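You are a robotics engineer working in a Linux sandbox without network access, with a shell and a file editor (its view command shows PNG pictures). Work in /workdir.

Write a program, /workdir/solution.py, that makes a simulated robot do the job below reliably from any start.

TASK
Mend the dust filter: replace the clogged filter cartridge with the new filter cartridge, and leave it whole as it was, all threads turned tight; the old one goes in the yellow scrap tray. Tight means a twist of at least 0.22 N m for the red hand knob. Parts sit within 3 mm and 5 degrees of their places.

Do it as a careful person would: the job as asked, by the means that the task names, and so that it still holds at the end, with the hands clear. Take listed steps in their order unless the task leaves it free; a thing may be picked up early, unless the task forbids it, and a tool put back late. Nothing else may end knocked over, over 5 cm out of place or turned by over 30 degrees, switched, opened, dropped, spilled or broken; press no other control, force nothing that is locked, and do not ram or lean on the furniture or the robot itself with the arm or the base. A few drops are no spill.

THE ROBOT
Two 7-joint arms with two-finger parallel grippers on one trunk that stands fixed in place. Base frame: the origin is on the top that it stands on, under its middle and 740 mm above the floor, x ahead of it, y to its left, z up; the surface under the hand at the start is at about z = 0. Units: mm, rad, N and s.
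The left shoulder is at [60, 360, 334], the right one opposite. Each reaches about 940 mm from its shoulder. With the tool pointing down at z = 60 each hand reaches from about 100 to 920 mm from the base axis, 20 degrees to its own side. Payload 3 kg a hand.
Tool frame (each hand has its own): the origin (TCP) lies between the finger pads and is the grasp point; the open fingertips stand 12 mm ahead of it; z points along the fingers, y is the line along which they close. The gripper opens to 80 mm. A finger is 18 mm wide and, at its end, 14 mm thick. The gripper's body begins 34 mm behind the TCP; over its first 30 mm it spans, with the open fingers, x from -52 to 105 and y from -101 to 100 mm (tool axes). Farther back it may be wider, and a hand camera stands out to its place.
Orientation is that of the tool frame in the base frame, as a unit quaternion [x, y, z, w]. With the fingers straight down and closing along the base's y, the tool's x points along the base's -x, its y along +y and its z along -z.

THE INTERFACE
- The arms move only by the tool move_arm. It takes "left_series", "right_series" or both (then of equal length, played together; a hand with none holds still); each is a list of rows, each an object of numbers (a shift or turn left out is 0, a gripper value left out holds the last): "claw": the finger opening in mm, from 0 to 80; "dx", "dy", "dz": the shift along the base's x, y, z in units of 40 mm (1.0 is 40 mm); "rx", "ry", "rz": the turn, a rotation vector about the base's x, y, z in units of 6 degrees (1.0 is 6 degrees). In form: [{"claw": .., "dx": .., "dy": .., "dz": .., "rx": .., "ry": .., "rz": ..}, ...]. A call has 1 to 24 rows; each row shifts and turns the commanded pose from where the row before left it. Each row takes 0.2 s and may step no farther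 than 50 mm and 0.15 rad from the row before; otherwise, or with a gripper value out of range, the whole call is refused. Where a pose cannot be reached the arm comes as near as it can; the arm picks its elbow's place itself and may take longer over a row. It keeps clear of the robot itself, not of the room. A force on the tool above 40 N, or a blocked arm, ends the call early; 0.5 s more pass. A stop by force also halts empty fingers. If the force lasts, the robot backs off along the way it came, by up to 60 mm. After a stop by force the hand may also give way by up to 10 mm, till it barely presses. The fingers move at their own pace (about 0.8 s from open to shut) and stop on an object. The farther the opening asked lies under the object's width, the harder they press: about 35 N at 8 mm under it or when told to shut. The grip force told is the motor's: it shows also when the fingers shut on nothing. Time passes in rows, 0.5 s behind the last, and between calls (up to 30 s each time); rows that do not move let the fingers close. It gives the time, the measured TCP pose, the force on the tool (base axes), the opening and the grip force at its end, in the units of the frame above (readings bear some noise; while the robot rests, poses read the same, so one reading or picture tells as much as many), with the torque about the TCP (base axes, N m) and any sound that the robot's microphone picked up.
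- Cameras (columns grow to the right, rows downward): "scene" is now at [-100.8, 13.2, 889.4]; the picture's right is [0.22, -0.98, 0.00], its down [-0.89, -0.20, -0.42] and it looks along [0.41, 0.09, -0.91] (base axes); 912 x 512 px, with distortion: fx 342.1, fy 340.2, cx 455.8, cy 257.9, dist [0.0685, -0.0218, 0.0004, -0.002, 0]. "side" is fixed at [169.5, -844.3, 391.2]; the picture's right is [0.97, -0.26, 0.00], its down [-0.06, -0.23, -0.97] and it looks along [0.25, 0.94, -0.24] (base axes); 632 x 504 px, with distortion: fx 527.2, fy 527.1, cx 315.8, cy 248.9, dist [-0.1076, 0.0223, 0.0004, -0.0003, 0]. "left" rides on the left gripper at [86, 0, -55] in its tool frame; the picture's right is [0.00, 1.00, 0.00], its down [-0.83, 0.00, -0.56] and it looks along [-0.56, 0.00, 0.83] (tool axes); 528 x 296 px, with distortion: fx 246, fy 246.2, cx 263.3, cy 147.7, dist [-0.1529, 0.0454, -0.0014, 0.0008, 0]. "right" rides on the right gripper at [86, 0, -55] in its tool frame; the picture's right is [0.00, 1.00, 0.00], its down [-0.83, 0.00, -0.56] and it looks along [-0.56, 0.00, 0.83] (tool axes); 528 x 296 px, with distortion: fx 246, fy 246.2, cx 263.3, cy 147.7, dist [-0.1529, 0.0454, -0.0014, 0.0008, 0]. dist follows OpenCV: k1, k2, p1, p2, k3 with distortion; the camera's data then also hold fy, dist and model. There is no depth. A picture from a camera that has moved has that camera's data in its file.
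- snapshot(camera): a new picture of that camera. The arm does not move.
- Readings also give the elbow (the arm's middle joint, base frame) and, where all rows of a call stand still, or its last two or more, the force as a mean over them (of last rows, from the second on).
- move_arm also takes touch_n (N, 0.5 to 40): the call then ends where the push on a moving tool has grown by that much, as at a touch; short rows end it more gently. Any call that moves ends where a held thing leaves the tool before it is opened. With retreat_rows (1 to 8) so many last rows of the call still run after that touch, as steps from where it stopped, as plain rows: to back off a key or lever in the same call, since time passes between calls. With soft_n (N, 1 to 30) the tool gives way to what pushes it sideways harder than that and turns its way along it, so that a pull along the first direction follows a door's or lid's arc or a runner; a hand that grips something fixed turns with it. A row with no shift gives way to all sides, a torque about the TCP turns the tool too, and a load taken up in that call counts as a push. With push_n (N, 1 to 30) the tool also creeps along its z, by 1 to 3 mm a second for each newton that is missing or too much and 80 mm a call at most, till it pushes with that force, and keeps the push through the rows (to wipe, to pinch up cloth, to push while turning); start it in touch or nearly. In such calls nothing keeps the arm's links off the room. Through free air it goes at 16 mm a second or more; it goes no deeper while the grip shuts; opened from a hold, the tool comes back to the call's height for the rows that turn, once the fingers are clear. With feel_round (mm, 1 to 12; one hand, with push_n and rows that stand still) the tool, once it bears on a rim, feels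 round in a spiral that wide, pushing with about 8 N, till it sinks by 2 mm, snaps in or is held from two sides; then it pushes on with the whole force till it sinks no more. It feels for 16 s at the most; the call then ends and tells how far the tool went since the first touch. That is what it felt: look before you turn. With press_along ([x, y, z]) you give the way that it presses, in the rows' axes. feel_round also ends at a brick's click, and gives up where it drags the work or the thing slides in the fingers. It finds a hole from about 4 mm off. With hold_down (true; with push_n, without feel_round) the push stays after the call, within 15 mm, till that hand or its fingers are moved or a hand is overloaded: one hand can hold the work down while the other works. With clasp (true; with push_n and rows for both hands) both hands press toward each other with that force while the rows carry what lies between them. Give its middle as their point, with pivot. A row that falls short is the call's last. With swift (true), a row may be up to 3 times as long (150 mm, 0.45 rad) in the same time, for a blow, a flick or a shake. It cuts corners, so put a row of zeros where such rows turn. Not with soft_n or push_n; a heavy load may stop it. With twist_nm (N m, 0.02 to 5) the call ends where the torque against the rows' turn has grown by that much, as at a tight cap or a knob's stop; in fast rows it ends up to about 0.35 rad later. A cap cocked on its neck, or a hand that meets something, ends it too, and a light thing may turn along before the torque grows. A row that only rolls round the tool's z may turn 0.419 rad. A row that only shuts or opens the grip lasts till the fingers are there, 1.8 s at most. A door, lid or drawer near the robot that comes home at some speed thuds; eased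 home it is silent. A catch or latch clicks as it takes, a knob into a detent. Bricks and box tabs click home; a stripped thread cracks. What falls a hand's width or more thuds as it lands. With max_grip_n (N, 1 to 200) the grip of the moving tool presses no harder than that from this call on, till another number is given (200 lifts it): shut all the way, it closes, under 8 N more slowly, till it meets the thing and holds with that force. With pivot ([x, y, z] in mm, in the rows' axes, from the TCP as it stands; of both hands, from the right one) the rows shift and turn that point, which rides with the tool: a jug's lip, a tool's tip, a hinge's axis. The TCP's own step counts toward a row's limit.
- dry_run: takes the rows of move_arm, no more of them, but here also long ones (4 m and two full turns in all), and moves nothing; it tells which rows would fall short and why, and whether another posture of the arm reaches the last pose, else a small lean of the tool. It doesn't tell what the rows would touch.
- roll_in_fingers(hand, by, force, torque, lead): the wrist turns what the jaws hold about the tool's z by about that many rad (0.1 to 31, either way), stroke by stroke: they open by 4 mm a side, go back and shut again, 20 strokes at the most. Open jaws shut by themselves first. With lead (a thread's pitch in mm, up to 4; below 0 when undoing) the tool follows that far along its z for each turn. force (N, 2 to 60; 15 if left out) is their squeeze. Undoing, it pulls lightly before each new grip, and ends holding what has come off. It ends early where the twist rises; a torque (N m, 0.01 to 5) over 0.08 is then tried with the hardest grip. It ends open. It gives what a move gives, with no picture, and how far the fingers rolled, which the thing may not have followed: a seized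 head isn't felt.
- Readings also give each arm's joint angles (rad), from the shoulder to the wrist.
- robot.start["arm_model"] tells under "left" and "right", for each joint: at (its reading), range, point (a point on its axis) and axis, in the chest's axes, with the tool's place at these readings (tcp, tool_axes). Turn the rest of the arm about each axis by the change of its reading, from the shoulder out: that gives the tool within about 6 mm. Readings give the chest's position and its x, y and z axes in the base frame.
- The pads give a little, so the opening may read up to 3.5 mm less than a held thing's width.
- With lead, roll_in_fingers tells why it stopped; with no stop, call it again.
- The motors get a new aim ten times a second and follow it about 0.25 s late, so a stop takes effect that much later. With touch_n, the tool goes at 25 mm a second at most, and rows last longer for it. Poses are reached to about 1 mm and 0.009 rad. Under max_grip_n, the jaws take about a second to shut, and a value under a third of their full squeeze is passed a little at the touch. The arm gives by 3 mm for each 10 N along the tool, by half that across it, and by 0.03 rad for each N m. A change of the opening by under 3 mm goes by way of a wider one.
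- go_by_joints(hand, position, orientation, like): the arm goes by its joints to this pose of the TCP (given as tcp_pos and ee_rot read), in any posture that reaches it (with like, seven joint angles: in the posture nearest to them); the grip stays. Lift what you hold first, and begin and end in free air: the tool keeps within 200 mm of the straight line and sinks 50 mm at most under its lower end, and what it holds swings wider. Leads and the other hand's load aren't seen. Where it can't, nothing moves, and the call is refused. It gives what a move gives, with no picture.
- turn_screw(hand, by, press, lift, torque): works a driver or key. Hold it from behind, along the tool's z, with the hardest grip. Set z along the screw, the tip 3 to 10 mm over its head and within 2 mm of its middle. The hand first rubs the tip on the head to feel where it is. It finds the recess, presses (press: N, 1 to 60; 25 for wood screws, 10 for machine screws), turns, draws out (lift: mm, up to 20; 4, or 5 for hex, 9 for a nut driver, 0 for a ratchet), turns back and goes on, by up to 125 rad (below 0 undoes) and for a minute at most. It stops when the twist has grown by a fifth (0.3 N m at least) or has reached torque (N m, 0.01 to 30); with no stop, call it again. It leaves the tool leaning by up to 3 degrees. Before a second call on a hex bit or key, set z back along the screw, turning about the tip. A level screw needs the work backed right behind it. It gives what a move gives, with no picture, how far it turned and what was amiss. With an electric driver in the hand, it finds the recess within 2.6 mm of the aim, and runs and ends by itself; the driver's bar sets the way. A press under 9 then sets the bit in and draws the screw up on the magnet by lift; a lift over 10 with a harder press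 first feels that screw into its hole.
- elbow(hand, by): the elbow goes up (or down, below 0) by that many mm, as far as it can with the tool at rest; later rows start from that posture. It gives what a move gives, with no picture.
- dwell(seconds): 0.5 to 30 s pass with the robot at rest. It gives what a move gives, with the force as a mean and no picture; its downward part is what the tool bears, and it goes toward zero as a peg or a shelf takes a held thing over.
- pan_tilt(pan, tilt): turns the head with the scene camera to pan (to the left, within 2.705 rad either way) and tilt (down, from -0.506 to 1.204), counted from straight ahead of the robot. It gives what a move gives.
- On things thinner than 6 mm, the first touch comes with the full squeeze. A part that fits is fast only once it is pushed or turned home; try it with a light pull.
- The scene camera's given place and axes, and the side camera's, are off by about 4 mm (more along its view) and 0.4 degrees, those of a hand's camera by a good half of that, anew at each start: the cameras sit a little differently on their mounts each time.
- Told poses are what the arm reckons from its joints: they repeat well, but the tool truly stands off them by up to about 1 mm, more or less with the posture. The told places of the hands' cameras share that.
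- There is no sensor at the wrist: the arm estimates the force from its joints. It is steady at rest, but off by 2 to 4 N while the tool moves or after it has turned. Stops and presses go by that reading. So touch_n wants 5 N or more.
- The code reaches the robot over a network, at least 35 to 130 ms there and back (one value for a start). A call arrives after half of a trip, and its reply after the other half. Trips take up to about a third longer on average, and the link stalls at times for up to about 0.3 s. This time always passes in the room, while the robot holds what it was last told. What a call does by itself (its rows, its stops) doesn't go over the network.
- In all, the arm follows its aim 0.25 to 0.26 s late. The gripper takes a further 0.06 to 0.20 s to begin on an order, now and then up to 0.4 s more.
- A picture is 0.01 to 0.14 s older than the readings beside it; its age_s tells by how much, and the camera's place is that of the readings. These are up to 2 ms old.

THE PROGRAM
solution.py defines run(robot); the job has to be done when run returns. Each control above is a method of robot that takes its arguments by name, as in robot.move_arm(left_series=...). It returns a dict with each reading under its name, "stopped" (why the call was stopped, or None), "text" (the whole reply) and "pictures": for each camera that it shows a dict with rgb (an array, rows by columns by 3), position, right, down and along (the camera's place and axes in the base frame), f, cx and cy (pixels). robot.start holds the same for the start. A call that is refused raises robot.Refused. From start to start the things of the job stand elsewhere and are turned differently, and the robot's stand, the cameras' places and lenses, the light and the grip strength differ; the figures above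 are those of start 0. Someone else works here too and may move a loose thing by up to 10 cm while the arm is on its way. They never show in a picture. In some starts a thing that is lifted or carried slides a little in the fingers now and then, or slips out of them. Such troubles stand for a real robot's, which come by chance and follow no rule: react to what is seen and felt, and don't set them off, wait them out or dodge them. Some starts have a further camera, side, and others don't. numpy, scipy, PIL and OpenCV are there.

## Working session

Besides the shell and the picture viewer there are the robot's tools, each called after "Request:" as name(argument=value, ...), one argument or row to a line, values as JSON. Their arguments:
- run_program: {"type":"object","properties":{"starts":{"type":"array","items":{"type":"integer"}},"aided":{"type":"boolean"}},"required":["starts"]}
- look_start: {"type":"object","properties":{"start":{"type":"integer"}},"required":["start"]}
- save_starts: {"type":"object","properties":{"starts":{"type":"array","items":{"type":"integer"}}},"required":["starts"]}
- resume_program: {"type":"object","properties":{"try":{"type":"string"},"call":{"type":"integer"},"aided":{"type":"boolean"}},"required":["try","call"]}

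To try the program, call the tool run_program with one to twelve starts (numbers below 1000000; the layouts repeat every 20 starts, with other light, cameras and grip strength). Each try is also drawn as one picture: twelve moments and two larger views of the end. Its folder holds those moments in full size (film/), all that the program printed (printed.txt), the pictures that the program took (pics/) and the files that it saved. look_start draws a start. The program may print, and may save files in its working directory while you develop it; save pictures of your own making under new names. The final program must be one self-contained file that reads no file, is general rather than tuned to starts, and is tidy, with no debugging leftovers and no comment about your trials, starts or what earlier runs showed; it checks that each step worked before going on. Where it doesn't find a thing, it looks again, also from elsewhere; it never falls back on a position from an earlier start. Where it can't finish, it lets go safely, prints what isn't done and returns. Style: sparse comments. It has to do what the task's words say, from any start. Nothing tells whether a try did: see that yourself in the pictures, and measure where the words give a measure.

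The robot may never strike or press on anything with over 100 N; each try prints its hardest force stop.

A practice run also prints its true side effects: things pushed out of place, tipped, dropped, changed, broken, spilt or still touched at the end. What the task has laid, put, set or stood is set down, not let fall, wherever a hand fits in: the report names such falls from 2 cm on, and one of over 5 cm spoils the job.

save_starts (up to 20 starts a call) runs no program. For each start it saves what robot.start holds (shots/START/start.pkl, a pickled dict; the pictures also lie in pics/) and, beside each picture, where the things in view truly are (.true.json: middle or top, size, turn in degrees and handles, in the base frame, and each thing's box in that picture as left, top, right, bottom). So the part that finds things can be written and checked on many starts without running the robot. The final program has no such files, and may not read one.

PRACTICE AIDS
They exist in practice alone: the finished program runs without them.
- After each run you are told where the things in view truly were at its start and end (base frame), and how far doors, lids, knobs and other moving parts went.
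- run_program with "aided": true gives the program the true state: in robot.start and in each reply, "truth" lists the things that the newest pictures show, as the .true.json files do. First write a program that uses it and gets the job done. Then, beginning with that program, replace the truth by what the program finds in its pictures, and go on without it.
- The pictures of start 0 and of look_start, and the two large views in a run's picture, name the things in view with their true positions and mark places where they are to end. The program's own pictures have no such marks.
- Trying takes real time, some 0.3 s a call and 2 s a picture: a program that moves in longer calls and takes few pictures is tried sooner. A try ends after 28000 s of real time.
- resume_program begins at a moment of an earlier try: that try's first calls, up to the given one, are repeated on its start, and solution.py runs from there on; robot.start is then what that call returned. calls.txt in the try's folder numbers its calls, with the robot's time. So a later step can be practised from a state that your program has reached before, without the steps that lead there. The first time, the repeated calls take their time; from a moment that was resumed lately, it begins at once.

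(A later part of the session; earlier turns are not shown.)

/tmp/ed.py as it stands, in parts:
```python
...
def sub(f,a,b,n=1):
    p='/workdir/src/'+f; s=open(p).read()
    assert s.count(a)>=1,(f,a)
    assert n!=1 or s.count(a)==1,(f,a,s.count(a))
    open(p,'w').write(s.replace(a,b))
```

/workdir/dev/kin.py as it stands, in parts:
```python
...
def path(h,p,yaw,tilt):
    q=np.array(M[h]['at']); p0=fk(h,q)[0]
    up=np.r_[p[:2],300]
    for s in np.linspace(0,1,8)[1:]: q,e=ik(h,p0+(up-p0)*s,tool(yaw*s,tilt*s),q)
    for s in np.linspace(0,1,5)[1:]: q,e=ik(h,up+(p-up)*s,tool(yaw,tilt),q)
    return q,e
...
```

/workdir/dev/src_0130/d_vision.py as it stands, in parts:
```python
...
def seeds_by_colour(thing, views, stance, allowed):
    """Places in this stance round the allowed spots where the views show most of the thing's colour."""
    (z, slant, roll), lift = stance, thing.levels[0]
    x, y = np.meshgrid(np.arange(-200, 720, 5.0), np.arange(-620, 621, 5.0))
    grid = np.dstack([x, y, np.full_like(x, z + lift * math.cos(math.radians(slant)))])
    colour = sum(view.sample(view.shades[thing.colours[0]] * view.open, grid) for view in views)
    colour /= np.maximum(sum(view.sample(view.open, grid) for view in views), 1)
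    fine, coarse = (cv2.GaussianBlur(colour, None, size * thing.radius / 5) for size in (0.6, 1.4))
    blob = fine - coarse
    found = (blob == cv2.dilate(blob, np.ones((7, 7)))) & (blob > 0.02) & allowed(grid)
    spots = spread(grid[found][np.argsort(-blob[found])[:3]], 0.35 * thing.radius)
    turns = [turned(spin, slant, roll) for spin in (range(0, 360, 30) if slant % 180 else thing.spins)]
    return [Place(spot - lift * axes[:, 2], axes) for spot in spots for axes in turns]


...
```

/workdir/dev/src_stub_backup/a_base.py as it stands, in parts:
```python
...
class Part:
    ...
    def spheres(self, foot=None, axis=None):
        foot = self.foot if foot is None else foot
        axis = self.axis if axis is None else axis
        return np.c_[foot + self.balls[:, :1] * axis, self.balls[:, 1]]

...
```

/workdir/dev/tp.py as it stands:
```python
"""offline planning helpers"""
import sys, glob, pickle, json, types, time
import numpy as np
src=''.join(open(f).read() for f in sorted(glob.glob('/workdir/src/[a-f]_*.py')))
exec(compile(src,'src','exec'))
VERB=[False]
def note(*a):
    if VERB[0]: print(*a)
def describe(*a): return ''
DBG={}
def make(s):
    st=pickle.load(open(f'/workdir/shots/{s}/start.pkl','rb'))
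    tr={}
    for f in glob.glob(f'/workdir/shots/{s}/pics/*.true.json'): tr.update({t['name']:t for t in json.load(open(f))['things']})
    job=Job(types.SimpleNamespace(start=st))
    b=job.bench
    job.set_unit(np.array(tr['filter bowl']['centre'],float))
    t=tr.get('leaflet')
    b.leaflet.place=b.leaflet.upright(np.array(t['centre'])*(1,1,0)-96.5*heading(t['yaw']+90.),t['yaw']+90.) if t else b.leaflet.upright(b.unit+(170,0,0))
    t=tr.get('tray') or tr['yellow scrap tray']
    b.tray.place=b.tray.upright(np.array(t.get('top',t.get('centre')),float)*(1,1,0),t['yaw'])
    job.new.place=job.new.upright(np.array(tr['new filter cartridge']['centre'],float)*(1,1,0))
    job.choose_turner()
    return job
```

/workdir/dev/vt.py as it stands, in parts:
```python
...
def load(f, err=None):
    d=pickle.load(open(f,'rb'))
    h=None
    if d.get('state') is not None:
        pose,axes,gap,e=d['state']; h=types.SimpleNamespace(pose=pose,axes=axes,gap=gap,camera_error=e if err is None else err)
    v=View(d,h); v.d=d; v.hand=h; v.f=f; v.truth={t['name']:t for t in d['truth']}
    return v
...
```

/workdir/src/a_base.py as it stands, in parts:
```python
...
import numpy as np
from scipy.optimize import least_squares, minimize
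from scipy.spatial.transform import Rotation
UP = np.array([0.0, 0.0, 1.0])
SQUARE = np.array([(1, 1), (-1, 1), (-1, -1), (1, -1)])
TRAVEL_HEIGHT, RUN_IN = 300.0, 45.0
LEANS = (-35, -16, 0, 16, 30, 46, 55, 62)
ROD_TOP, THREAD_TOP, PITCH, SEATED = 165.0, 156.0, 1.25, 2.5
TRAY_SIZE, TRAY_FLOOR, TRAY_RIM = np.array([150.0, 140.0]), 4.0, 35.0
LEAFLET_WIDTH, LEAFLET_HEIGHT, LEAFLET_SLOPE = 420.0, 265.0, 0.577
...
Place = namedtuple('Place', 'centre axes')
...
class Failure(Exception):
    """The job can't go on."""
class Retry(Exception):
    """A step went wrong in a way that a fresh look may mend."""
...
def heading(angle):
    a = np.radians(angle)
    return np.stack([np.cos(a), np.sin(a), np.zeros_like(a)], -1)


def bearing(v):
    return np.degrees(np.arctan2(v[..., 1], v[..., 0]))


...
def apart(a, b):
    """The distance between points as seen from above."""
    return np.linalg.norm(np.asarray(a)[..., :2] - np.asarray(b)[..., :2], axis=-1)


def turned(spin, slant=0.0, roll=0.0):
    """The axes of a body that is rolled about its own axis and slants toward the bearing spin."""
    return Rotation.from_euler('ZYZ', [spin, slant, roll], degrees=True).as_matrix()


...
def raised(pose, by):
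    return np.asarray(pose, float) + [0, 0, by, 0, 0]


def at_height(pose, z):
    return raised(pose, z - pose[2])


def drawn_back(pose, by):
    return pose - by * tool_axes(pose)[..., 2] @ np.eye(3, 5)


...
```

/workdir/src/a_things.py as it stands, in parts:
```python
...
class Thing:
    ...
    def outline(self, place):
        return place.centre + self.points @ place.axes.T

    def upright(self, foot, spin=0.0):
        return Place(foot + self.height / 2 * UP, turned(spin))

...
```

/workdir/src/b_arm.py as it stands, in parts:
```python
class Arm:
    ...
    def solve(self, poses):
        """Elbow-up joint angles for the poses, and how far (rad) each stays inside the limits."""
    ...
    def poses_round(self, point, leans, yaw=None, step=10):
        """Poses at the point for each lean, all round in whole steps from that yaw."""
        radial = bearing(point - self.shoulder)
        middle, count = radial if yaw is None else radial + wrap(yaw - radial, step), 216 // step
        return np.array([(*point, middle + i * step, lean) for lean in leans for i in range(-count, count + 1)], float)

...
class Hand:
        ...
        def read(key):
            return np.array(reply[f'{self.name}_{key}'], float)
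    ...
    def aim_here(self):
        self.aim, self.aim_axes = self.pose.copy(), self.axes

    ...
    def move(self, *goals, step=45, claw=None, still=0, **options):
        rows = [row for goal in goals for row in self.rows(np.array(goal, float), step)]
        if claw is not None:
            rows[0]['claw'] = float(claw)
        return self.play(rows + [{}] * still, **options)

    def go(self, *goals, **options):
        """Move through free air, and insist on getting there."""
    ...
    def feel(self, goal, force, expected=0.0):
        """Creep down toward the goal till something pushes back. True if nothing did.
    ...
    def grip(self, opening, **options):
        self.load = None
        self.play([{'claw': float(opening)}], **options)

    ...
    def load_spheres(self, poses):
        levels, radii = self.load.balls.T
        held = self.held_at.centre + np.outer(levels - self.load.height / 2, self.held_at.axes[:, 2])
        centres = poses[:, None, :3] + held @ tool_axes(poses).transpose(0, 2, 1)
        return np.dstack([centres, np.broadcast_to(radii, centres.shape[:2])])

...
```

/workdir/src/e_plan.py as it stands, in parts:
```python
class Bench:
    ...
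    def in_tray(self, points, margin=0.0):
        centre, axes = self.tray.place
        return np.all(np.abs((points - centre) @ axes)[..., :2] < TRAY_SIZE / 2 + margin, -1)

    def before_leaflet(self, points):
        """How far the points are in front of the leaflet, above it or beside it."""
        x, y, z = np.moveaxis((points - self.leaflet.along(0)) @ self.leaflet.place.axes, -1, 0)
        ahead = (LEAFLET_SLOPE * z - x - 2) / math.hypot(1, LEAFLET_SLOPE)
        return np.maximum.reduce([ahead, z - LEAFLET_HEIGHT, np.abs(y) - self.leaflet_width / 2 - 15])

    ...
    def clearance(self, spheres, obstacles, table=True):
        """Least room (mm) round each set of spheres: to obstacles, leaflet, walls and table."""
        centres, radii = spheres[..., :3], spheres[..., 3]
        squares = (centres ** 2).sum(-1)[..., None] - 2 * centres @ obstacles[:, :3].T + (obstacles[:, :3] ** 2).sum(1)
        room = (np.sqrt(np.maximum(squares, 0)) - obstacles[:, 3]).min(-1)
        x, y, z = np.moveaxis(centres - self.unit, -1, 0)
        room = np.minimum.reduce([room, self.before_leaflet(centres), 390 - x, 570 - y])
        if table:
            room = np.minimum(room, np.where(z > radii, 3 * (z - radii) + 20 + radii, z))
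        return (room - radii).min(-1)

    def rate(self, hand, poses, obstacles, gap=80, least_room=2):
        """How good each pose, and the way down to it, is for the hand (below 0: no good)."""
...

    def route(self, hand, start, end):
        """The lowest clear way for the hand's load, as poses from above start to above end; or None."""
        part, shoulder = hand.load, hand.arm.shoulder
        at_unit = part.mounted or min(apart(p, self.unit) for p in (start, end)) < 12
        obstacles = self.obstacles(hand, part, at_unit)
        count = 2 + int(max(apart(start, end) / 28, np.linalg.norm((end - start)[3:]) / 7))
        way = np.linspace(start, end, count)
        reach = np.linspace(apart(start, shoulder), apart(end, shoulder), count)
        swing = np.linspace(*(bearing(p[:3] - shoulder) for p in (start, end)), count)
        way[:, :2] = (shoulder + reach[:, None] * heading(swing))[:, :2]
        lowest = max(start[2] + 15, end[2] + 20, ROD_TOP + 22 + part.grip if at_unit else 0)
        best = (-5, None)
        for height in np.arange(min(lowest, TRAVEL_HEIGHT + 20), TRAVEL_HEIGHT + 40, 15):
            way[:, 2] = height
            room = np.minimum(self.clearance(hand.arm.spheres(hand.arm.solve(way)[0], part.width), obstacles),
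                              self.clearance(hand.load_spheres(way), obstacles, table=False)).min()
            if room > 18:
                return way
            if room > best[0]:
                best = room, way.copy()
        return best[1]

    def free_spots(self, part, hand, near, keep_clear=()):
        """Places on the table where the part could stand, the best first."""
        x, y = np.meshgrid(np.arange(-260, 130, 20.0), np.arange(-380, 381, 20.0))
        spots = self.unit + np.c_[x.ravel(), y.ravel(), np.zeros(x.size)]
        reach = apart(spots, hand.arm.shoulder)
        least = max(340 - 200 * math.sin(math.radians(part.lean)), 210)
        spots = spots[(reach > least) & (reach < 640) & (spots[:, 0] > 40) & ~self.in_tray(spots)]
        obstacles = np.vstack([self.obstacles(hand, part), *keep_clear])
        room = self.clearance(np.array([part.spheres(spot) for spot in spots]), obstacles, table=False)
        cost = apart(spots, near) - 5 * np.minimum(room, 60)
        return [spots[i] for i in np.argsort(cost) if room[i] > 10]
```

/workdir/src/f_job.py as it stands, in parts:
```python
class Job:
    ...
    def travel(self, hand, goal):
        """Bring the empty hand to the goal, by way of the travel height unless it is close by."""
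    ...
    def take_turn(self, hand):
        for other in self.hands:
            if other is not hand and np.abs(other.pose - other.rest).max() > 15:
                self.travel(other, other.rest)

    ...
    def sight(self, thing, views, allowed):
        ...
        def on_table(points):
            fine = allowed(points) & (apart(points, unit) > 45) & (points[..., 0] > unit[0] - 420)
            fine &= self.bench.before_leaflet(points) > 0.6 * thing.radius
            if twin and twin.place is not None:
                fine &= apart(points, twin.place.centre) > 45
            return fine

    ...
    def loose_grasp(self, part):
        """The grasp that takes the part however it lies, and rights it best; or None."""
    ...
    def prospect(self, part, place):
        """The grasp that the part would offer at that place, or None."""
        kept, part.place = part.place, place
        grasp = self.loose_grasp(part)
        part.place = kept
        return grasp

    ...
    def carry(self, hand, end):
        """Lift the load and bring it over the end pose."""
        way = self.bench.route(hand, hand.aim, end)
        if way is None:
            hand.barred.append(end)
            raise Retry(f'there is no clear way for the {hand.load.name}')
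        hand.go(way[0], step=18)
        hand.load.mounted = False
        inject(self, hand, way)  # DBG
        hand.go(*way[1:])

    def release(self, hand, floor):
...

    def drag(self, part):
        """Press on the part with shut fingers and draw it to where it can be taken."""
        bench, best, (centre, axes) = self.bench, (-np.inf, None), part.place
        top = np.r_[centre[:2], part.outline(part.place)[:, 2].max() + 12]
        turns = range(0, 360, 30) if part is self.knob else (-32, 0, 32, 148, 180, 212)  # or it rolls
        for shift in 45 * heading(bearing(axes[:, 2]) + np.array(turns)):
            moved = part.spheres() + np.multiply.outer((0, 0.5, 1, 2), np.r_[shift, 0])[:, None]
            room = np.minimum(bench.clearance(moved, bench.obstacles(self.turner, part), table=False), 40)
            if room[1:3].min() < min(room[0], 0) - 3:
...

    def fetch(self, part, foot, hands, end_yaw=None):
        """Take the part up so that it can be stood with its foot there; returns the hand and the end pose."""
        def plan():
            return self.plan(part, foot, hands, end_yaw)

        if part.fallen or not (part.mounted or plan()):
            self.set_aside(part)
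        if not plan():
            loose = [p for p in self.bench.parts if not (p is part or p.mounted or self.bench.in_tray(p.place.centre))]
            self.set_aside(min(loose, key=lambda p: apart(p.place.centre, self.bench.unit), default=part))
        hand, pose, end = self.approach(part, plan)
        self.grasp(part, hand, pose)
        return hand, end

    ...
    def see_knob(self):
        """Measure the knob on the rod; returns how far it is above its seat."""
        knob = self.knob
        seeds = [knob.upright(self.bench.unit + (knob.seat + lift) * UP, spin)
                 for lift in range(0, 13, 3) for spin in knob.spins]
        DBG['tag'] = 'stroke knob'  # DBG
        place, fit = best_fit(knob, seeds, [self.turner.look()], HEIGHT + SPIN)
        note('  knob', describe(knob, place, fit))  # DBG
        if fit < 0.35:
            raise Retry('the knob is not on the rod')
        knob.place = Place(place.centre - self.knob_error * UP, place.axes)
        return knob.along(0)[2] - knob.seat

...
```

View /tmp/m.png

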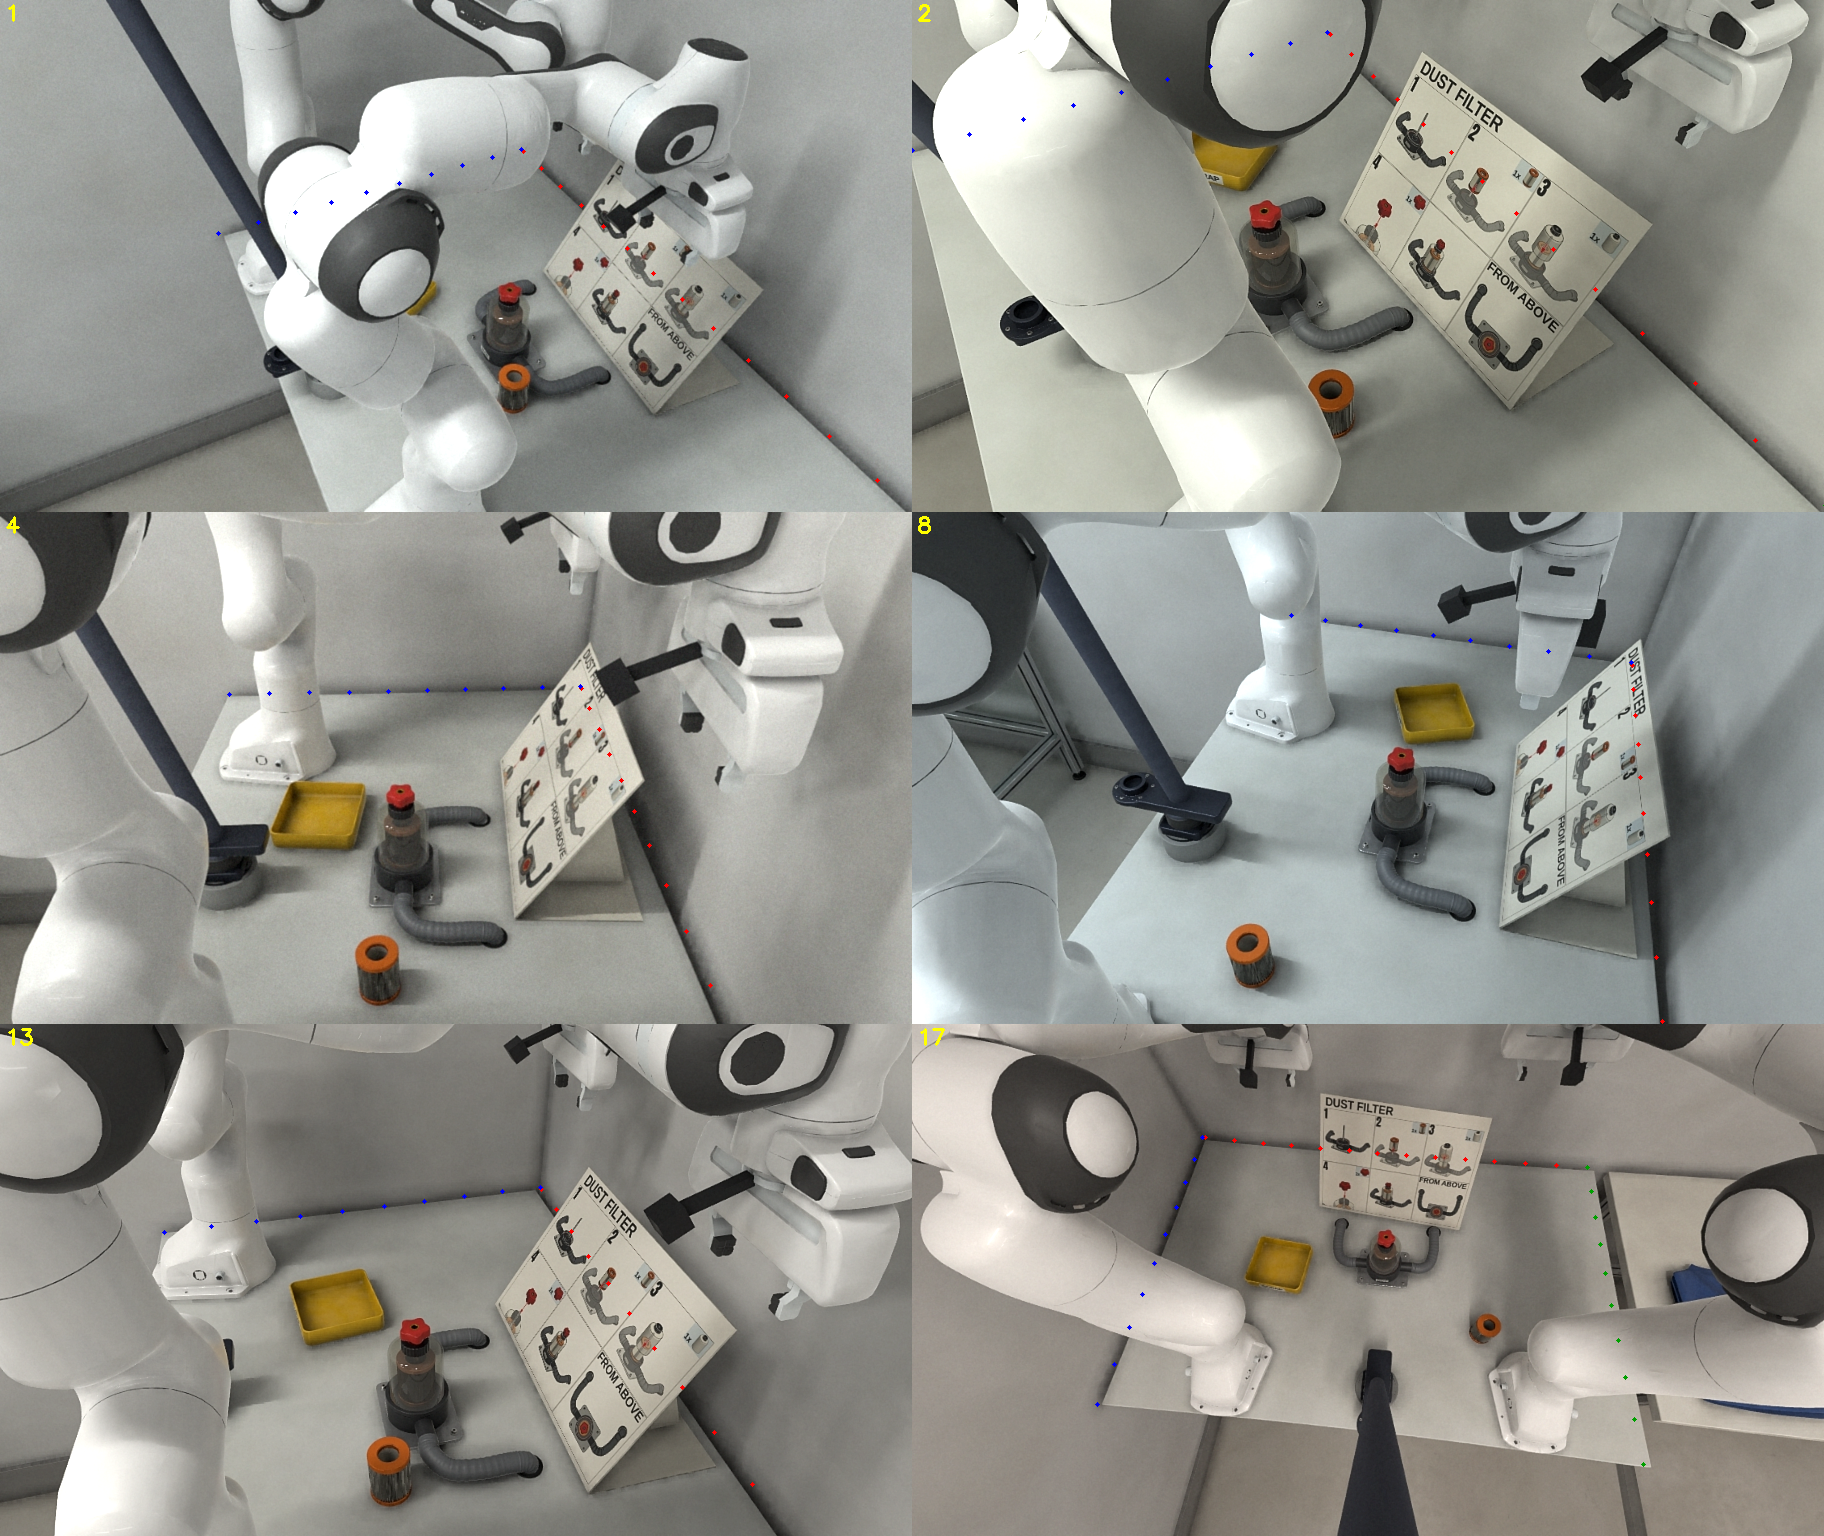

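```bash
cd /workdir && cp -r src dev/src_0330 && cat > /tmp/e3.py <<'EOF'
import sys,re; sys.path.insert(0,'dev')
from ed import sub
sub('a_base.py', "from scipy.optimize import", "from scipy.ndimage import maximum_filter1d\nfrom scipy.optimize import")
sub('a_base.py', "TRAVEL_HEIGHT, RUN_IN = 300.0, 45.0\n", "TRAVEL_HEIGHT, RUN_IN, DRAG = 300.0, 45.0, 45.0\nBACK_WALL, LEFT_WALL, FRONT_EDGE = 413.0, 612.0, -420.0  # from the filter\n")
sub('e_plan.py', """        room = np.minimum.reduce([room, self.before_leaflet(centres), 390 - x, 570 - y])
""", """        walls = np.minimum(BACK_WALL - x, LEFT_WALL - y) - 0.7 * np.maximum(radii - 25, 0)
        room = np.minimum.reduce([room, self.before_leaflet(centres), walls])
""")
sub('f_job.py', "(points[..., 0] > unit[0] - 420)", "(points[..., 0] > unit[0] + FRONT_EDGE)")
sub('d_vision.py', "np.meshgrid(np.arange(-200, 720, 5.0), np.arange(-620, 621, 5.0))", "np.meshgrid(np.arange(-220, 780, 5.0), np.arange(-740, 741, 5.0))")
sub('f_job.py', """        if fit < 0.35:
            raise Retry('the knob is not on the rod')""", """        if fit < 0.2:
            raise Retry('the knob is not on the rod')""")

s=open('/workdir/src/e_plan.py').read()
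a=s.index("    def route(self"); b=s.index("    def free_spots")
s=s[:a]+'''    def room_for_load(self, hand, poses, obstacles):
        q, margin = hand.arm.solve(poses)
        room = np.minimum(self.clearance(hand.arm.spheres(q, hand.load.width), obstacles),
                          self.clearance(hand.load_spheres(poses), obstacles, table=False))
        return np.where(margin > 0.1, room, np.minimum(room, 0))

    def route(self, hand, start, end):
        """The lowest clear way for the hand's load, as poses from above start to above end; or None."""
        part, shoulder = hand.load, hand.arm.shoulder
        at_unit = part.mounted or min(apart(p, self.unit) for p in (start, end)) < 12
        obstacles = self.obstacles(hand, part, at_unit)
        count = 2 + int(max(apart(start, end) / 28, np.linalg.norm((end - start)[3:]) / 7))
        way = np.linspace(start, end, count)
        reach = np.linspace(apart(start, shoulder), apart(end, shoulder), count)
        swing = np.linspace(*(bearing(p[:3] - shoulder) for p in (start, end)), count)
        way[:, :2] = (shoulder + reach[:, None] * heading(swing))[:, :2]
        lowest = max(start[2] + 15, end[2] + 20, ROD_TOP + 22 + part.grip if at_unit else 0)
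        best = (-5, None)
        for height in np.arange(min(lowest, TRAVEL_HEIGHT + 20), TRAVEL_HEIGHT + 40, 15):
            way[:, 2] = height
            room = self.room_for_load(hand, way, obstacles).min()
            if room > best[0]:
                best = room, way.copy()
            if room > 18:
                break
        if best[1] is None or not at_unit:
            return best[1]
        return self.lowered(hand, best[1], min(start[2], end[2]) + 35)

    def lowered(self, hand, way, floor):
        """The level way, sunk toward that height at its ends wherever there is ample room."""
        levels = np.linspace(way[0, 2], floor, 9)
        poses = np.array([at_height(pose, z) for z in levels[1:] for pose in way])
        clear = self.room_for_load(hand, poses, self.obstacles(hand, hand.load)).reshape(-1, len(way)) > 25
        heights = maximum_filter1d(levels[np.logical_and.accumulate(clear).sum(0)], 3)
        way[:, 2] = np.minimum(np.maximum.accumulate(heights), np.maximum.accumulate(heights[::-1])[::-1])
        return way

'''+s[b:]
open('/workdir/src/e_plan.py','w').write(s)
sub('f_job.py', "        hand.go(*way[1:])\n", "        hand.go(*way[1:], step=30)\n")

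s=open('/workdir/src/f_job.py').read()
a=s.index("    def drag(self"); b=s.index("    def fetch(self")
s=s[:a]+'''    def promise(self, part, shift):
        """How good it is to shift the part so: by how soon, going on that way, it could be taken."""
        centre, axes = part.place
        moved = part.spheres() + np.multiply.outer(np.arange(0, 5.5, 0.5), np.r_[shift, 0])[:, None]
        room = self.bench.clearance(moved, self.bench.obstacles(self.turner, part), table=False)
        free = np.logical_and.accumulate(room > min(room[0], 0) - 3)
        for count in (1, 2, 3, 5):
            if free[2 * count] and self.prospect(part, Place(centre + count * shift, axes)):
                return 3 - 0.4 * count + min(room[2 * count], 60) / 200
        return min(room[2], 100) / 200 if free[2] else -np.inf

    def plan_drag(self, part):
        """The hand, its pose on top of the part, its stroke and the part's shift; or None."""
        centre, axes = part.place
        top = np.r_[centre[:2], part.outline(part.place)[:, 2].max() + 9]
        line = bearing(axes[:, 2])
        rolls = heading(line + 90) * (part is not self.knob and abs(axes[2, 2]) < 0.5)
        best = (-np.inf, None)
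        for stroke in DRAG * heading(line + np.arange(0, 360, 30)):
            lag = rolls * (rolls @ stroke) / 2
            worth = self.promise(part, stroke - lag)
            for hand in self.hands if worth + 0.3 > best[0] else ():
                poses = drawn_back(hand.arm.poses_round(top - lag / 2, DRAG_LEANS, step=18), 3)
                obstacles = self.bench.obstacles(hand, part)
                score = np.minimum(*(self.bench.rate(hand, poses + np.r_[share * stroke, 0, 0], obstacles, 0, 0)
                                     for share in (0, 1))) / (1 + np.abs(poses[:, 4]) / 40)
                if score.max() > 0 and worth + min(score.max(), 0.3) > best[0]:
                    best = worth + min(score.max(), 0.3), (hand, poses[score.argmax()], stroke, stroke - lag)
        note('  drag', part.name, round(best[0], 2), best[1] and (best[1][0].name, np.round(best[1][1]), np.round(best[1][2])))  # DBG
        return best[1]

    def drag(self, part):
        """Press on the part with shut fingers, and slide or roll it toward where it can be taken."""
        plan = self.plan_drag(part)
        if plan is None:
            raise Failure(f'no hand gets at the {part.name}')
        hand, pose, stroke, shift = plan
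        self.take_turn(hand)
        self.travel(hand, raised(pose, 70))
        hand.grip(0, max_grip_n=200)
        hand.go(raised(pose, 22), step=20)
        if not hand.feel(at_height(pose, max(pose[2] - 12, hand.lowest(pose[4]))), 7, 22):
            hand.move(hand.aim + np.r_[stroke, 0, 0], step=6, push_n=7, press_along=[0, 0, -1])
            hand.aim_here()
            part.place = Place(part.place.centre + shift, part.place.axes)
        hand.go(raised(hand.aim, 70), step=20)

'''+s[b:]
open('/workdir/src/f_job.py','w').write(s)
sub('a_base.py', "LEANS = (-35, -16, 0, 16, 30, 46, 55, 62)\n", "LEANS, DRAG_LEANS = (-35, -16, 0, 16, 30, 46, 55, 62), (-35, -16, 0, 20, 40, 62, 70)\n")
EOF
python3 /tmp/e3.py && cat > dev/p9.py <<'EOF'
"""parts rolled until they meet something: can they be got at?"""
import sys; sys.path.insert(0,'/workdir/dev')
from tp import *
rng=np.random.default_rng(int(sys.argv[1])); N=int(sys.argv[2])
out=[]
for n in range(N):
    s=int(rng.integers(20)); job=make(s); b=job.bench; u=b.unit; b.leaflet_width=LEAFLET_WIDTH
    name=rng.choice(sys.argv[3].split(',')); part=getattr(job,name)
    for p in (job.knob,job.bowl,job.old): p.mounted=False; p.place=None
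    if part is not job.new: job.new.place=job.new.upright(u+40*UP); job.new.mounted=True
    a=rng.uniform(0,360)
    if name=='knob': z,sl,ro=part.stances[rng.choice([0,1,1,1,2,3,3])]; ax=turned(rng.uniform(0,360),sl,ro)
    else: z,sl,ro=part.stances[1]; ax=turned(a+90*rng.choice([-1,1]),sl,ro)
    obs=b.obstacles(job.turner,part); obs=obs[(obs[:,2]<130)]
    def room(c):
        pts=part.outline(Place(c,ax)); return b.clearance(np.c_[pts,np.zeros(len(pts))][None],obs,table=False)[0]
    while True:
        c=u+rng.uniform(100,260)*heading(rng.uniform(0,360))+z*UP
        if room(c)>5 and not b.in_tray(c): break
    d=rng.exponential(400); gone=0
    while gone<d and room(c+4*heading(a))>-1: c=c+4*heading(a); gone+=4
    if c[0]-u[0]<-420 or c[1]-u[1]<-610: print(s,name,'off'); continue
    if name!='knob' and gone<d:
        if c[0]-u[0]>330 : ax=turned(90*rng.choice([-1,1]),sl,ro); c[0]=u[0]+413-part.radius
        elif c[1]-u[1]>530 : ax=turned(180*rng.choice([0,1]),sl,ro); c[1]=u[1]+612-part.radius
    part.place=Place(c,ax); t=time.time(); k=0; res='stuck'
    while k<8:
        if job.loose_grasp(part): res='ok'; break
        pl=job.plan_drag(part)
        if pl is None: res='NO DRAG'; break
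        part.place=Place(part.place.centre+pl[3],ax); k+=1
    print(s,name,'rel',np.round(c-u).astype(int)[:2],'abs',np.round(c).astype(int)[:2],'slant',sl,'dir',round(bearing(ax[:,2])),'hit' if gone<d else 'free',res,k,'%.0fs'%(time.time()-t),flush=True)
EOF
export OMP_NUM_THREADS=1 OPENBLAS_NUM_THREADS=1; (timeout 560 python3 dev/p9.py 1 60 bowl,new > /tmp/p9a.txt 2>&1 &) ; timeout 560 python3 dev/p9.py 2 80 knob > /tmp/p9b.txt 2>&1; sleep 5; for f in /tmp/p9a.txt /tmp/p9b.txt; do echo $f $(wc -l < $f) direct $(grep -c " ok 0" $f); grep -v " ok 0" $f; done
```

```text
/tmp/p9a.txt 52 direct 36
16 new off
16 bowl rel [-117 -109] abs [210 -97] slant 90 dir -128 free ok 1 2s
0 bowl rel [-78 -78] abs [249 -66] slant 90 dir 3 hit ok 2 8s
2 bowl rel [-204  -59] abs [ 23 -97] slant 90 dir 62 hit NO DRAG 0 5s
0 bowl rel [-199  235] abs [128 247] slant 90 dir 12 hit ok 1 3s
19 new rel [-253   -5] abs [74  7] slant 90 dir -90 hit NO DRAG 0 4s
1 new rel [-298    1] abs [ 29 -87] slant 90 dir -130 hit ok 2 8s
12 bowl rel [-242   79] abs [85 -9] slant 90 dir 88 hit ok 4 22s
6 new rel [-239  263] abs [ 38 225] slant 90 dir -139 hit NO DRAG 0 5s
11 bowl rel [108  86] abs [435  48] slant 90 dir -180 hit stuck 8 10s
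10 new rel [-282 -107] abs [ -55 -145] slant 90 dir -79 free NO DRAG 0 9s
12 bowl rel [-130  126] abs [197  38] slant 90 dir 146 hit ok 1 2s
18 new rel [-112 -229] abs [ 115 -267] slant 90 dir -48 hit ok 1 3s
5 new rel [-254   27] abs [ 73 -61] slant 90 dir 88 hit ok 1 4s
18 bowl rel [-122  101] abs [105  63] slant 90 dir 10 hit ok 1 2s
3 new rel [-251 -140] abs [  26 -228] slant 90 dir 155 hit ok 3 15s
/tmp/p9b.txt 80 direct 54
16 knob rel [-202  280] abs [125 292] slant 44 dir -67 hit ok 1 4s
14 knob rel [-124 -257] abs [ 153 -345] slant 44 dir 152 hit ok 1 5s
15 knob rel [-82 588] abs [245 600] slant 44 dir 36 hit NO DRAG 0 5s
16 knob rel [ 48 -96] abs [375 -84] slant 180 dir -12 hit ok 1 2s
0 knob rel [-298 -265] abs [  29 -253] slant 180 dir 74 hit ok 1 4s
6 knob rel [-111  591] abs [166 553] slant 180 dir 55 hit NO DRAG 0 6s
10 knob off
6 knob rel [-189  298] abs [ 88 260] slant 0 dir 0 hit NO DRAG 0 6s
8 knob rel [-116  587] abs [211 699] slant 44 dir 60 hit ok 1 6s
14 knob rel [-280 -120] abs [  -3 -208] slant 180 dir -30 free ok 1 7s
2 knob rel [-94 338] abs [133 300] slant 44 dir 20 hit NO DRAG 0 5s
5 knob off
16 knob rel [132 -94] abs [459 -82] slant 180 dir 92 hit ok 1 2s
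10 knob rel [-165    0] abs [ 62 -38] slant 44 dir 93 hit NO DRAG 0 5s
16 knob rel [ 124 -173] abs [ 451 -161] slant 180 dir -89 hit ok 1 2s
18 knob off
5 knob rel [138 -80] abs [ 465 -168] slant 0 dir 0 hit ok 1 4s
15 knob off
7 knob rel [-207  254] abs [120 166] slant 180 dir 104 free ok 1 5s
18 knob rel [-160   -7] abs [ 67 -45] slant 44 dir -37 free ok 1 6s
5 knob rel [ 80 592] abs [407 504] slant 90 dir -148 hit ok 1 5s
18 knob rel [-214  160] abs [ 13 122] slant 180 dir 21 free NO DRAG 0 11s
16 knob off
16 knob off
2 knob rel [195 126] abs [422  88] slant 180 dir 169 hit ok 1 3s
9 knob off
```

```bash
cd /workdir && cat > dev/p10.py <<'EOF'
"""parts against the walls"""
import sys; sys.path.insert(0,'/workdir/dev')
from tp import *
rng=np.random.default_rng(int(sys.argv[1])); N=int(sys.argv[2])
for n in range(N):
    s=int(rng.integers(20)); job=make(s); b=job.bench; u=b.unit; b.leaflet_width=LEAFLET_WIDTH
    name=rng.choice(sys.argv[3].split(',')); part=getattr(job,name)
    for p in (job.knob,job.bowl,job.old): p.mounted=False; p.place=None
    if part is not job.new: job.new.place=job.new.upright(u+40*UP); job.new.mounted=True
    back=rng.uniform()<0.7
    if name=='knob': z,sl,ro=part.stances[rng.choice([0,1,1,2,3,3])]; ax=turned(rng.uniform(0,360),sl,ro)
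    else: z,sl,ro=part.stances[1]; ax=turned(90*back+180*rng.choice([0,1]),sl,ro)
    pts=part.outline(Place(np.zeros(3),ax))
    while True:
        c=u+([413-pts[:,0].max(),rng.uniform(-570,540),z] if back else [rng.uniform(-150,350),612-pts[:,1].max(),z])
        if b.before_leaflet(c)>part.radius+20: break
    part.place=Place(c,ax); t=time.time(); k=0; res='stuck'; leans=[]
    while k<8:
        if job.loose_grasp(part): res='ok'; break
        pl=job.plan_drag(part)
        if pl is None: res='NO DRAG'; break
        part.place=Place(part.place.centre+pl[3],ax); k+=1; leans.append((pl[0].name[0],int(pl[1][3]),int(pl[1][4])))
    print(s,name,'rel',np.round(c-u).astype(int)[:2],'abs',np.round(c).astype(int)[:2],'slant',sl,'dir',round(bearing(ax[:,2])),'leaf',round(b.leaflet.place.centre[1]-u[1]),res,k,leans[:3],flush=True)
EOF
export OMP_NUM_THREADS=1 OPENBLAS_NUM_THREADS=1; (timeout 400 python3 dev/p10.py 1 16 bowl,new > /tmp/p9a.txt 2>&1 &) ; timeout 400 python3 dev/p10.py 2 24 knob > /tmp/p9b.txt 2>&1; sleep 45; cat /tmp/p9a.txt /tmp/p9b.txt
```

```text
9 new rel [324 584] abs [651 596] slant 90 dir 0 leaf -42 NO DRAG 0 []
2 bowl rel [374 349] abs [601 311] slant 90 dir 90 leaf -125 NO DRAG 0 []
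5 bowl rel [374 266] abs [701 178] slant 90 dir 90 leaf -109 ok 4 [('r', 165, 70), ('r', -12, -35), ('l', -14, -16)]
0 new rel [385 305] abs [712 317] slant 90 dir -90 leaf -39 NO DRAG 0 []
2 bowl rel [374 263] abs [601 225] slant 90 dir -90 leaf -125 NO DRAG 0 []
2 bowl rel [374 519] abs [601 481] slant 90 dir 90 leaf -125 NO DRAG 0 []
14 new rel [-12 584] abs [265 496] slant 90 dir 0 leaf -26 ok 4 [('l', -56, 70), ('l', -77, 70), ('l', -63, 70)]
10 new rel [108 584] abs [335 546] slant 90 dir 0 leaf -44 ok 3 [('l', -72, 70), ('l', -75, 62), ('l', -60, 62)]
5 bowl rel [374 448] abs [701 360] slant 90 dir 90 leaf -109 NO DRAG 0 []
15 bowl rel [ 374 -501] abs [ 701 -489] slant 90 dir 90 leaf 21 ok 2 [('r', 6, -35), ('r', 21, -35)]
9 new rel [-20 584] abs [307 596] slant 90 dir 0 leaf -42 ok 3 [('l', -62, 70), ('l', -65, 62), ('l', -50, 70)]
11 bowl rel [ 374 -406] abs [ 701 -444] slant 90 dir -90 leaf 49 ok 3 [('r', 10, -35), ('r', 25, -35), ('r', 22, -35)]
10 new rel [ 385 -357] abs [ 612 -395] slant 90 dir -90 leaf -44 NO DRAG 0 []
15 new rel [ 385 -479] abs [ 712 -467] slant 90 dir -90 leaf 21 ok 4 [('r', 8, -35), ('r', 23, -35), ('r', 19, -35)]
4 new rel [ 86 584] abs [363 596] slant 90 dir 180 leaf 104 ok 3 [('l', -86, 70), ('l', -71, 70), ('l', -74, 62)]
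17 new rel [385 357] abs [712 369] slant 90 dir 90 leaf 1 NO DRAG 0 []
2 bowl rel [-92 -25] abs [135 -63] slant 90 dir -53 hit ok 4 16s
7 new rel [-222 -162] abs [ 105 -250] slant 90 dir 168 hit ok 0 0s
12 new rel [204 584] abs [531 496] slant 90 dir 0 hit ok 3 19s
7 bowl rel [-264   33] abs [ 63 -55] slant 90 dir 40 hit ok 0 0s
11 new rel [  64 -181] abs [ 391 -219] slant 90 dir -172 hit ok 1 4s
12 new rel [-92   0] abs [235 -88] slant 90 dir 55 hit ok 0 0s
16 knob rel [ 391 -468] abs [ 718 -456] slant 44 dir -67 leaf -76 NO DRAG 0 []
6 knob rel [-122  593] abs [155 555] slant 90 dir 68 leaf -22 NO DRAG 0 []
11 knob rel [ 397 -403] abs [ 724 -441] slant 44 dir -158 leaf 49 NO DRAG 0 []
14 knob rel [397 504] abs [674 416] slant 44 dir 152 leaf -26 NO DRAG 0 []
17 knob rel [393 419] abs [720 431] slant 180 dir 67 leaf 1 NO DRAG 0 []
17 knob rel [ 391 -451] abs [ 718 -439] slant 180 dir -27 leaf 1 NO DRAG 0 []
9 knob rel [393 373] abs [720 385] slant 0 dir 0 leaf -42 NO DRAG 0 []
11 knob rel [400 387] abs [727 349] slant 90 dir -174 leaf 49 NO DRAG 0 []
4 knob rel [265 592] abs [542 604] slant 44 dir -139 leaf 104 ok 1 [('l', -99, 62)]
8 knob rel [ 392 -330] abs [ 719 -218] slant 44 dir 122 leaf 55 NO DRAG 0 []
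5 knob rel [394 426] abs [721 338] slant 0 dir 0 leaf -109 NO DRAG 0 []
6 knob rel [393 280] abs [670 242] slant 180 dir -9 leaf -22 NO DRAG 0 []
15 knob rel [ 391 -369] abs [ 718 -357] slant 44 dir 62 leaf 21 NO DRAG 0 []
15 knob rel [399 355] abs [726 367] slant 90 dir 7 leaf 21 NO DRAG 0 []
7 knob rel [393 470] abs [720 382] slant 0 dir 0 leaf 20 NO DRAG 0 []
16 knob rel [393 501] abs [720 513] slant 180 dir -138 leaf -76 NO DRAG 0 []
10 knob rel [ 397 -523] abs [ 624 -561] slant 44 dir -160 leaf -44 NO DRAG 0 []
15 knob rel [-144  595] abs [183 607] slant 44 dir -78 leaf 21 NO DRAG 0 []
0 knob rel [ 391 -447] abs [ 718 -435] slant 44 dir -62 leaf -39 NO DRAG 0 []
16 knob rel [  9 590] abs [336 602] slant 0 dir 0 leaf -76 ok 1 [('l', -66, 62)]
4 knob rel [ 392 -562] abs [ 669 -550] slant 0 dir 0 leaf 104 NO DRAG 0 []
17 knob rel [392 440] abs [719 452] slant 0 dir 0 leaf 1 NO DRAG 0 []
9 knob rel [394 285] abs [721 297] slant 180 dir 75 leaf -42 NO DRAG 0 []
13 knob rel [392 433] abs [719 345] slant 0 dir 0 leaf 10 NO DRAG 0 []
```

```bash
cd /workdir && pkill -f dev/p9.py; cat > /tmp/t1.py <<'EOF'
import sys; sys.path.insert(0,'/workdir/dev')
from tp import *
job=make(16); b=job.bench; b.leaflet_width=LEAFLET_WIDTH; u=b.unit
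h=job.hands[0]; print(np.round(h.arm.low,2),np.round(h.arm.high,2))
for y in (-456,-250):
  for yaw,lean in ((180,62),(-180,62),(170,62),(-170,62),(180,70),(-180,70),(0,-35),(0,-16)):
    for z in (36,300):
        p=np.array([[716,y,z,yaw,lean]],float); q,m=h.arm.solve(p)
        sp=h.arm.spheres(q,0)
        r=[b.clearance(sp[:,i:i+1],b.obstacles(h,job.knob))[0] for i in range(sp.shape[1])]
        print(y,yaw,lean,z,np.round(q[0],2),round(m[0],2),'room',round(min(r),1),'sphere',int(np.argmin(r)))
EOF
python3 /tmp/t1.py
```

```text
[-2.86 -1.73 -2.86  0.1  -2.86 -0.3  -3.65] [2.86 1.73 2.86 3.04 2.86 3.12 2.08]
-456 180 62 36 [-0.59  0.96  0.37  2.21 -0.22 -0.65 -3.46] -1.0 room -17.8 sphere 21
-456 180 62 300 [ 1.23  1.18 -1.57  2.18  2.37  0.9  -4.  ] -1.0 room 10.5 sphere 18
-456 -180 62 36 [-0.15  0.73 -0.01  1.94  2.89  0.62  0.14] -1.0 room 7.2 sphere 13
-456 -180 62 300 [-0.1   0.23 -0.    1.97  2.56  0.16  0.53] 0.3 room 7.2 sphere 13
-456 170 62 36 [-0.02  0.88 -0.11  2.24  0.05 -0.65 -3.05] -1.0 room -26.6 sphere 18
-456 170 62 300 [-0.1   0.29 -0.02  2.33  0.09 -0.56 -3.18] -1.0 room 14.5 sphere 13
-456 -170 62 36 [-0.2   0.73  0.01  1.94  2.6   0.65  0.26] 0.26 room 7.3 sphere 13
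-456 -170 62 300 [-0.12  0.2   0.    2.05  2.15  0.31  0.83] 0.61 room 7.3 sphere 13
-456 180 70 36 [-0.73  1.04  0.46  2.26 -0.31 -0.65 -3.57] -1.0 room -38.1 sphere 21
-456 180 70 300 [ 1.18  1.93 -1.7   2.29  2.84  1.28 -4.  ] -1.0 room 13.6 sphere 18
-456 -180 70 36 [-0.19  0.74  0.01  2.    2.91  0.83  0.08] -1.0 room -3.4 sphere 10
-456 -180 70 300 [-0.14  0.2  -0.    2.05  2.75  0.35  0.32] 0.11 room 12.2 sphere 18
-456 0 -35 36 [-0.33  0.79  0.15  2.06 -0.14 -0.3  -0.11] -0.0 room 0.9 sphere 10
-456 0 -35 300 [-0.13  0.19  0.    2.14  0.34  0.21 -0.43] 0.51 room 0.9 sphere 10
-456 0 -16 36 [-0.18  0.73  0.04  1.93  0.09  0.2  -0.24] 0.5 room -19.5 sphere 10
-456 0 -16 300 [-0.15  0.25  0.    1.91  0.06  0.71 -0.2 ] 1.01 room -19.5 sphere 10
-250 180 62 36 [ 0.84  1.08 -0.61  2.18  0.19 -0.65 -2.54] -1.0 room -137.4 sphere 0
-250 180 62 300 [ 0.12  0.23  0.    1.97 -2.49  0.18 -0.59] 0.37 room 4.3 sphere 10
-250 -180 62 36 [-0.71  1.28  0.98  2.33  0.18 -0.65  2.11] -1.0 room -113.7 sphere 21
-250 -180 62 300 [-0.7   0.58  1.2   2.26  0.79 -0.65  2.16] -1.0 room -5.1 sphere 10
-250 170 62 36 [ 0.21  0.74  0.    1.93 -2.57  0.66 -0.29] 0.3 room -174.5 sphere 0
-250 170 62 300 [ 0.14  0.21  0.    2.04 -2.11  0.33 -0.86] 0.63 room 4.3 sphere 10
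-250 -170 62 36 [-0.89  1.56  1.13  2.27  0.05 -0.65  1.77] -1.0 room -137.0 sphere 21
-250 -170 62 300 [ 0.39  0.26 -0.21  1.91  2.98  0.1   0.21] -1.0 room 4.7 sphere 10
-250 180 70 36 [ 1.14  1.42 -0.89  2.18  0.31 -0.65 -2.14] -1.0 room -118.2 sphere 0
-250 180 70 300 [ 0.15  0.21  0.01  2.05 -2.7   0.36 -0.36] 0.16 room -4.3 sphere 10
-250 -180 70 36 [-0.97  1.71  1.1   2.37 -0.16 -0.65  1.75] -1.0 room -114.1 sphere 4
-250 -180 70 300 [-0.88  0.76  1.38  2.42  0.55 -0.65  2.14] -1.0 room -11.1 sphere 21
-250 0 -35 36 [ 0.4   0.8  -0.22  2.05  0.02 -0.29  0.27] 0.01 room -169.7 sphere 4
-250 0 -35 300 [ 0.14  0.2  -0.    2.13 -0.38  0.23  0.49] 0.53 room 0.9 sphere 10
-250 0 -16 36 [ 0.16  0.73 -0.01  1.92 -0.19  0.21  0.33] 0.51 room -173.1 sphere 4
-250 0 -16 300 [ 0.17  0.25  0.    1.9  -0.07  0.71  0.22] 1.01 room -19.5 sphere 10
```

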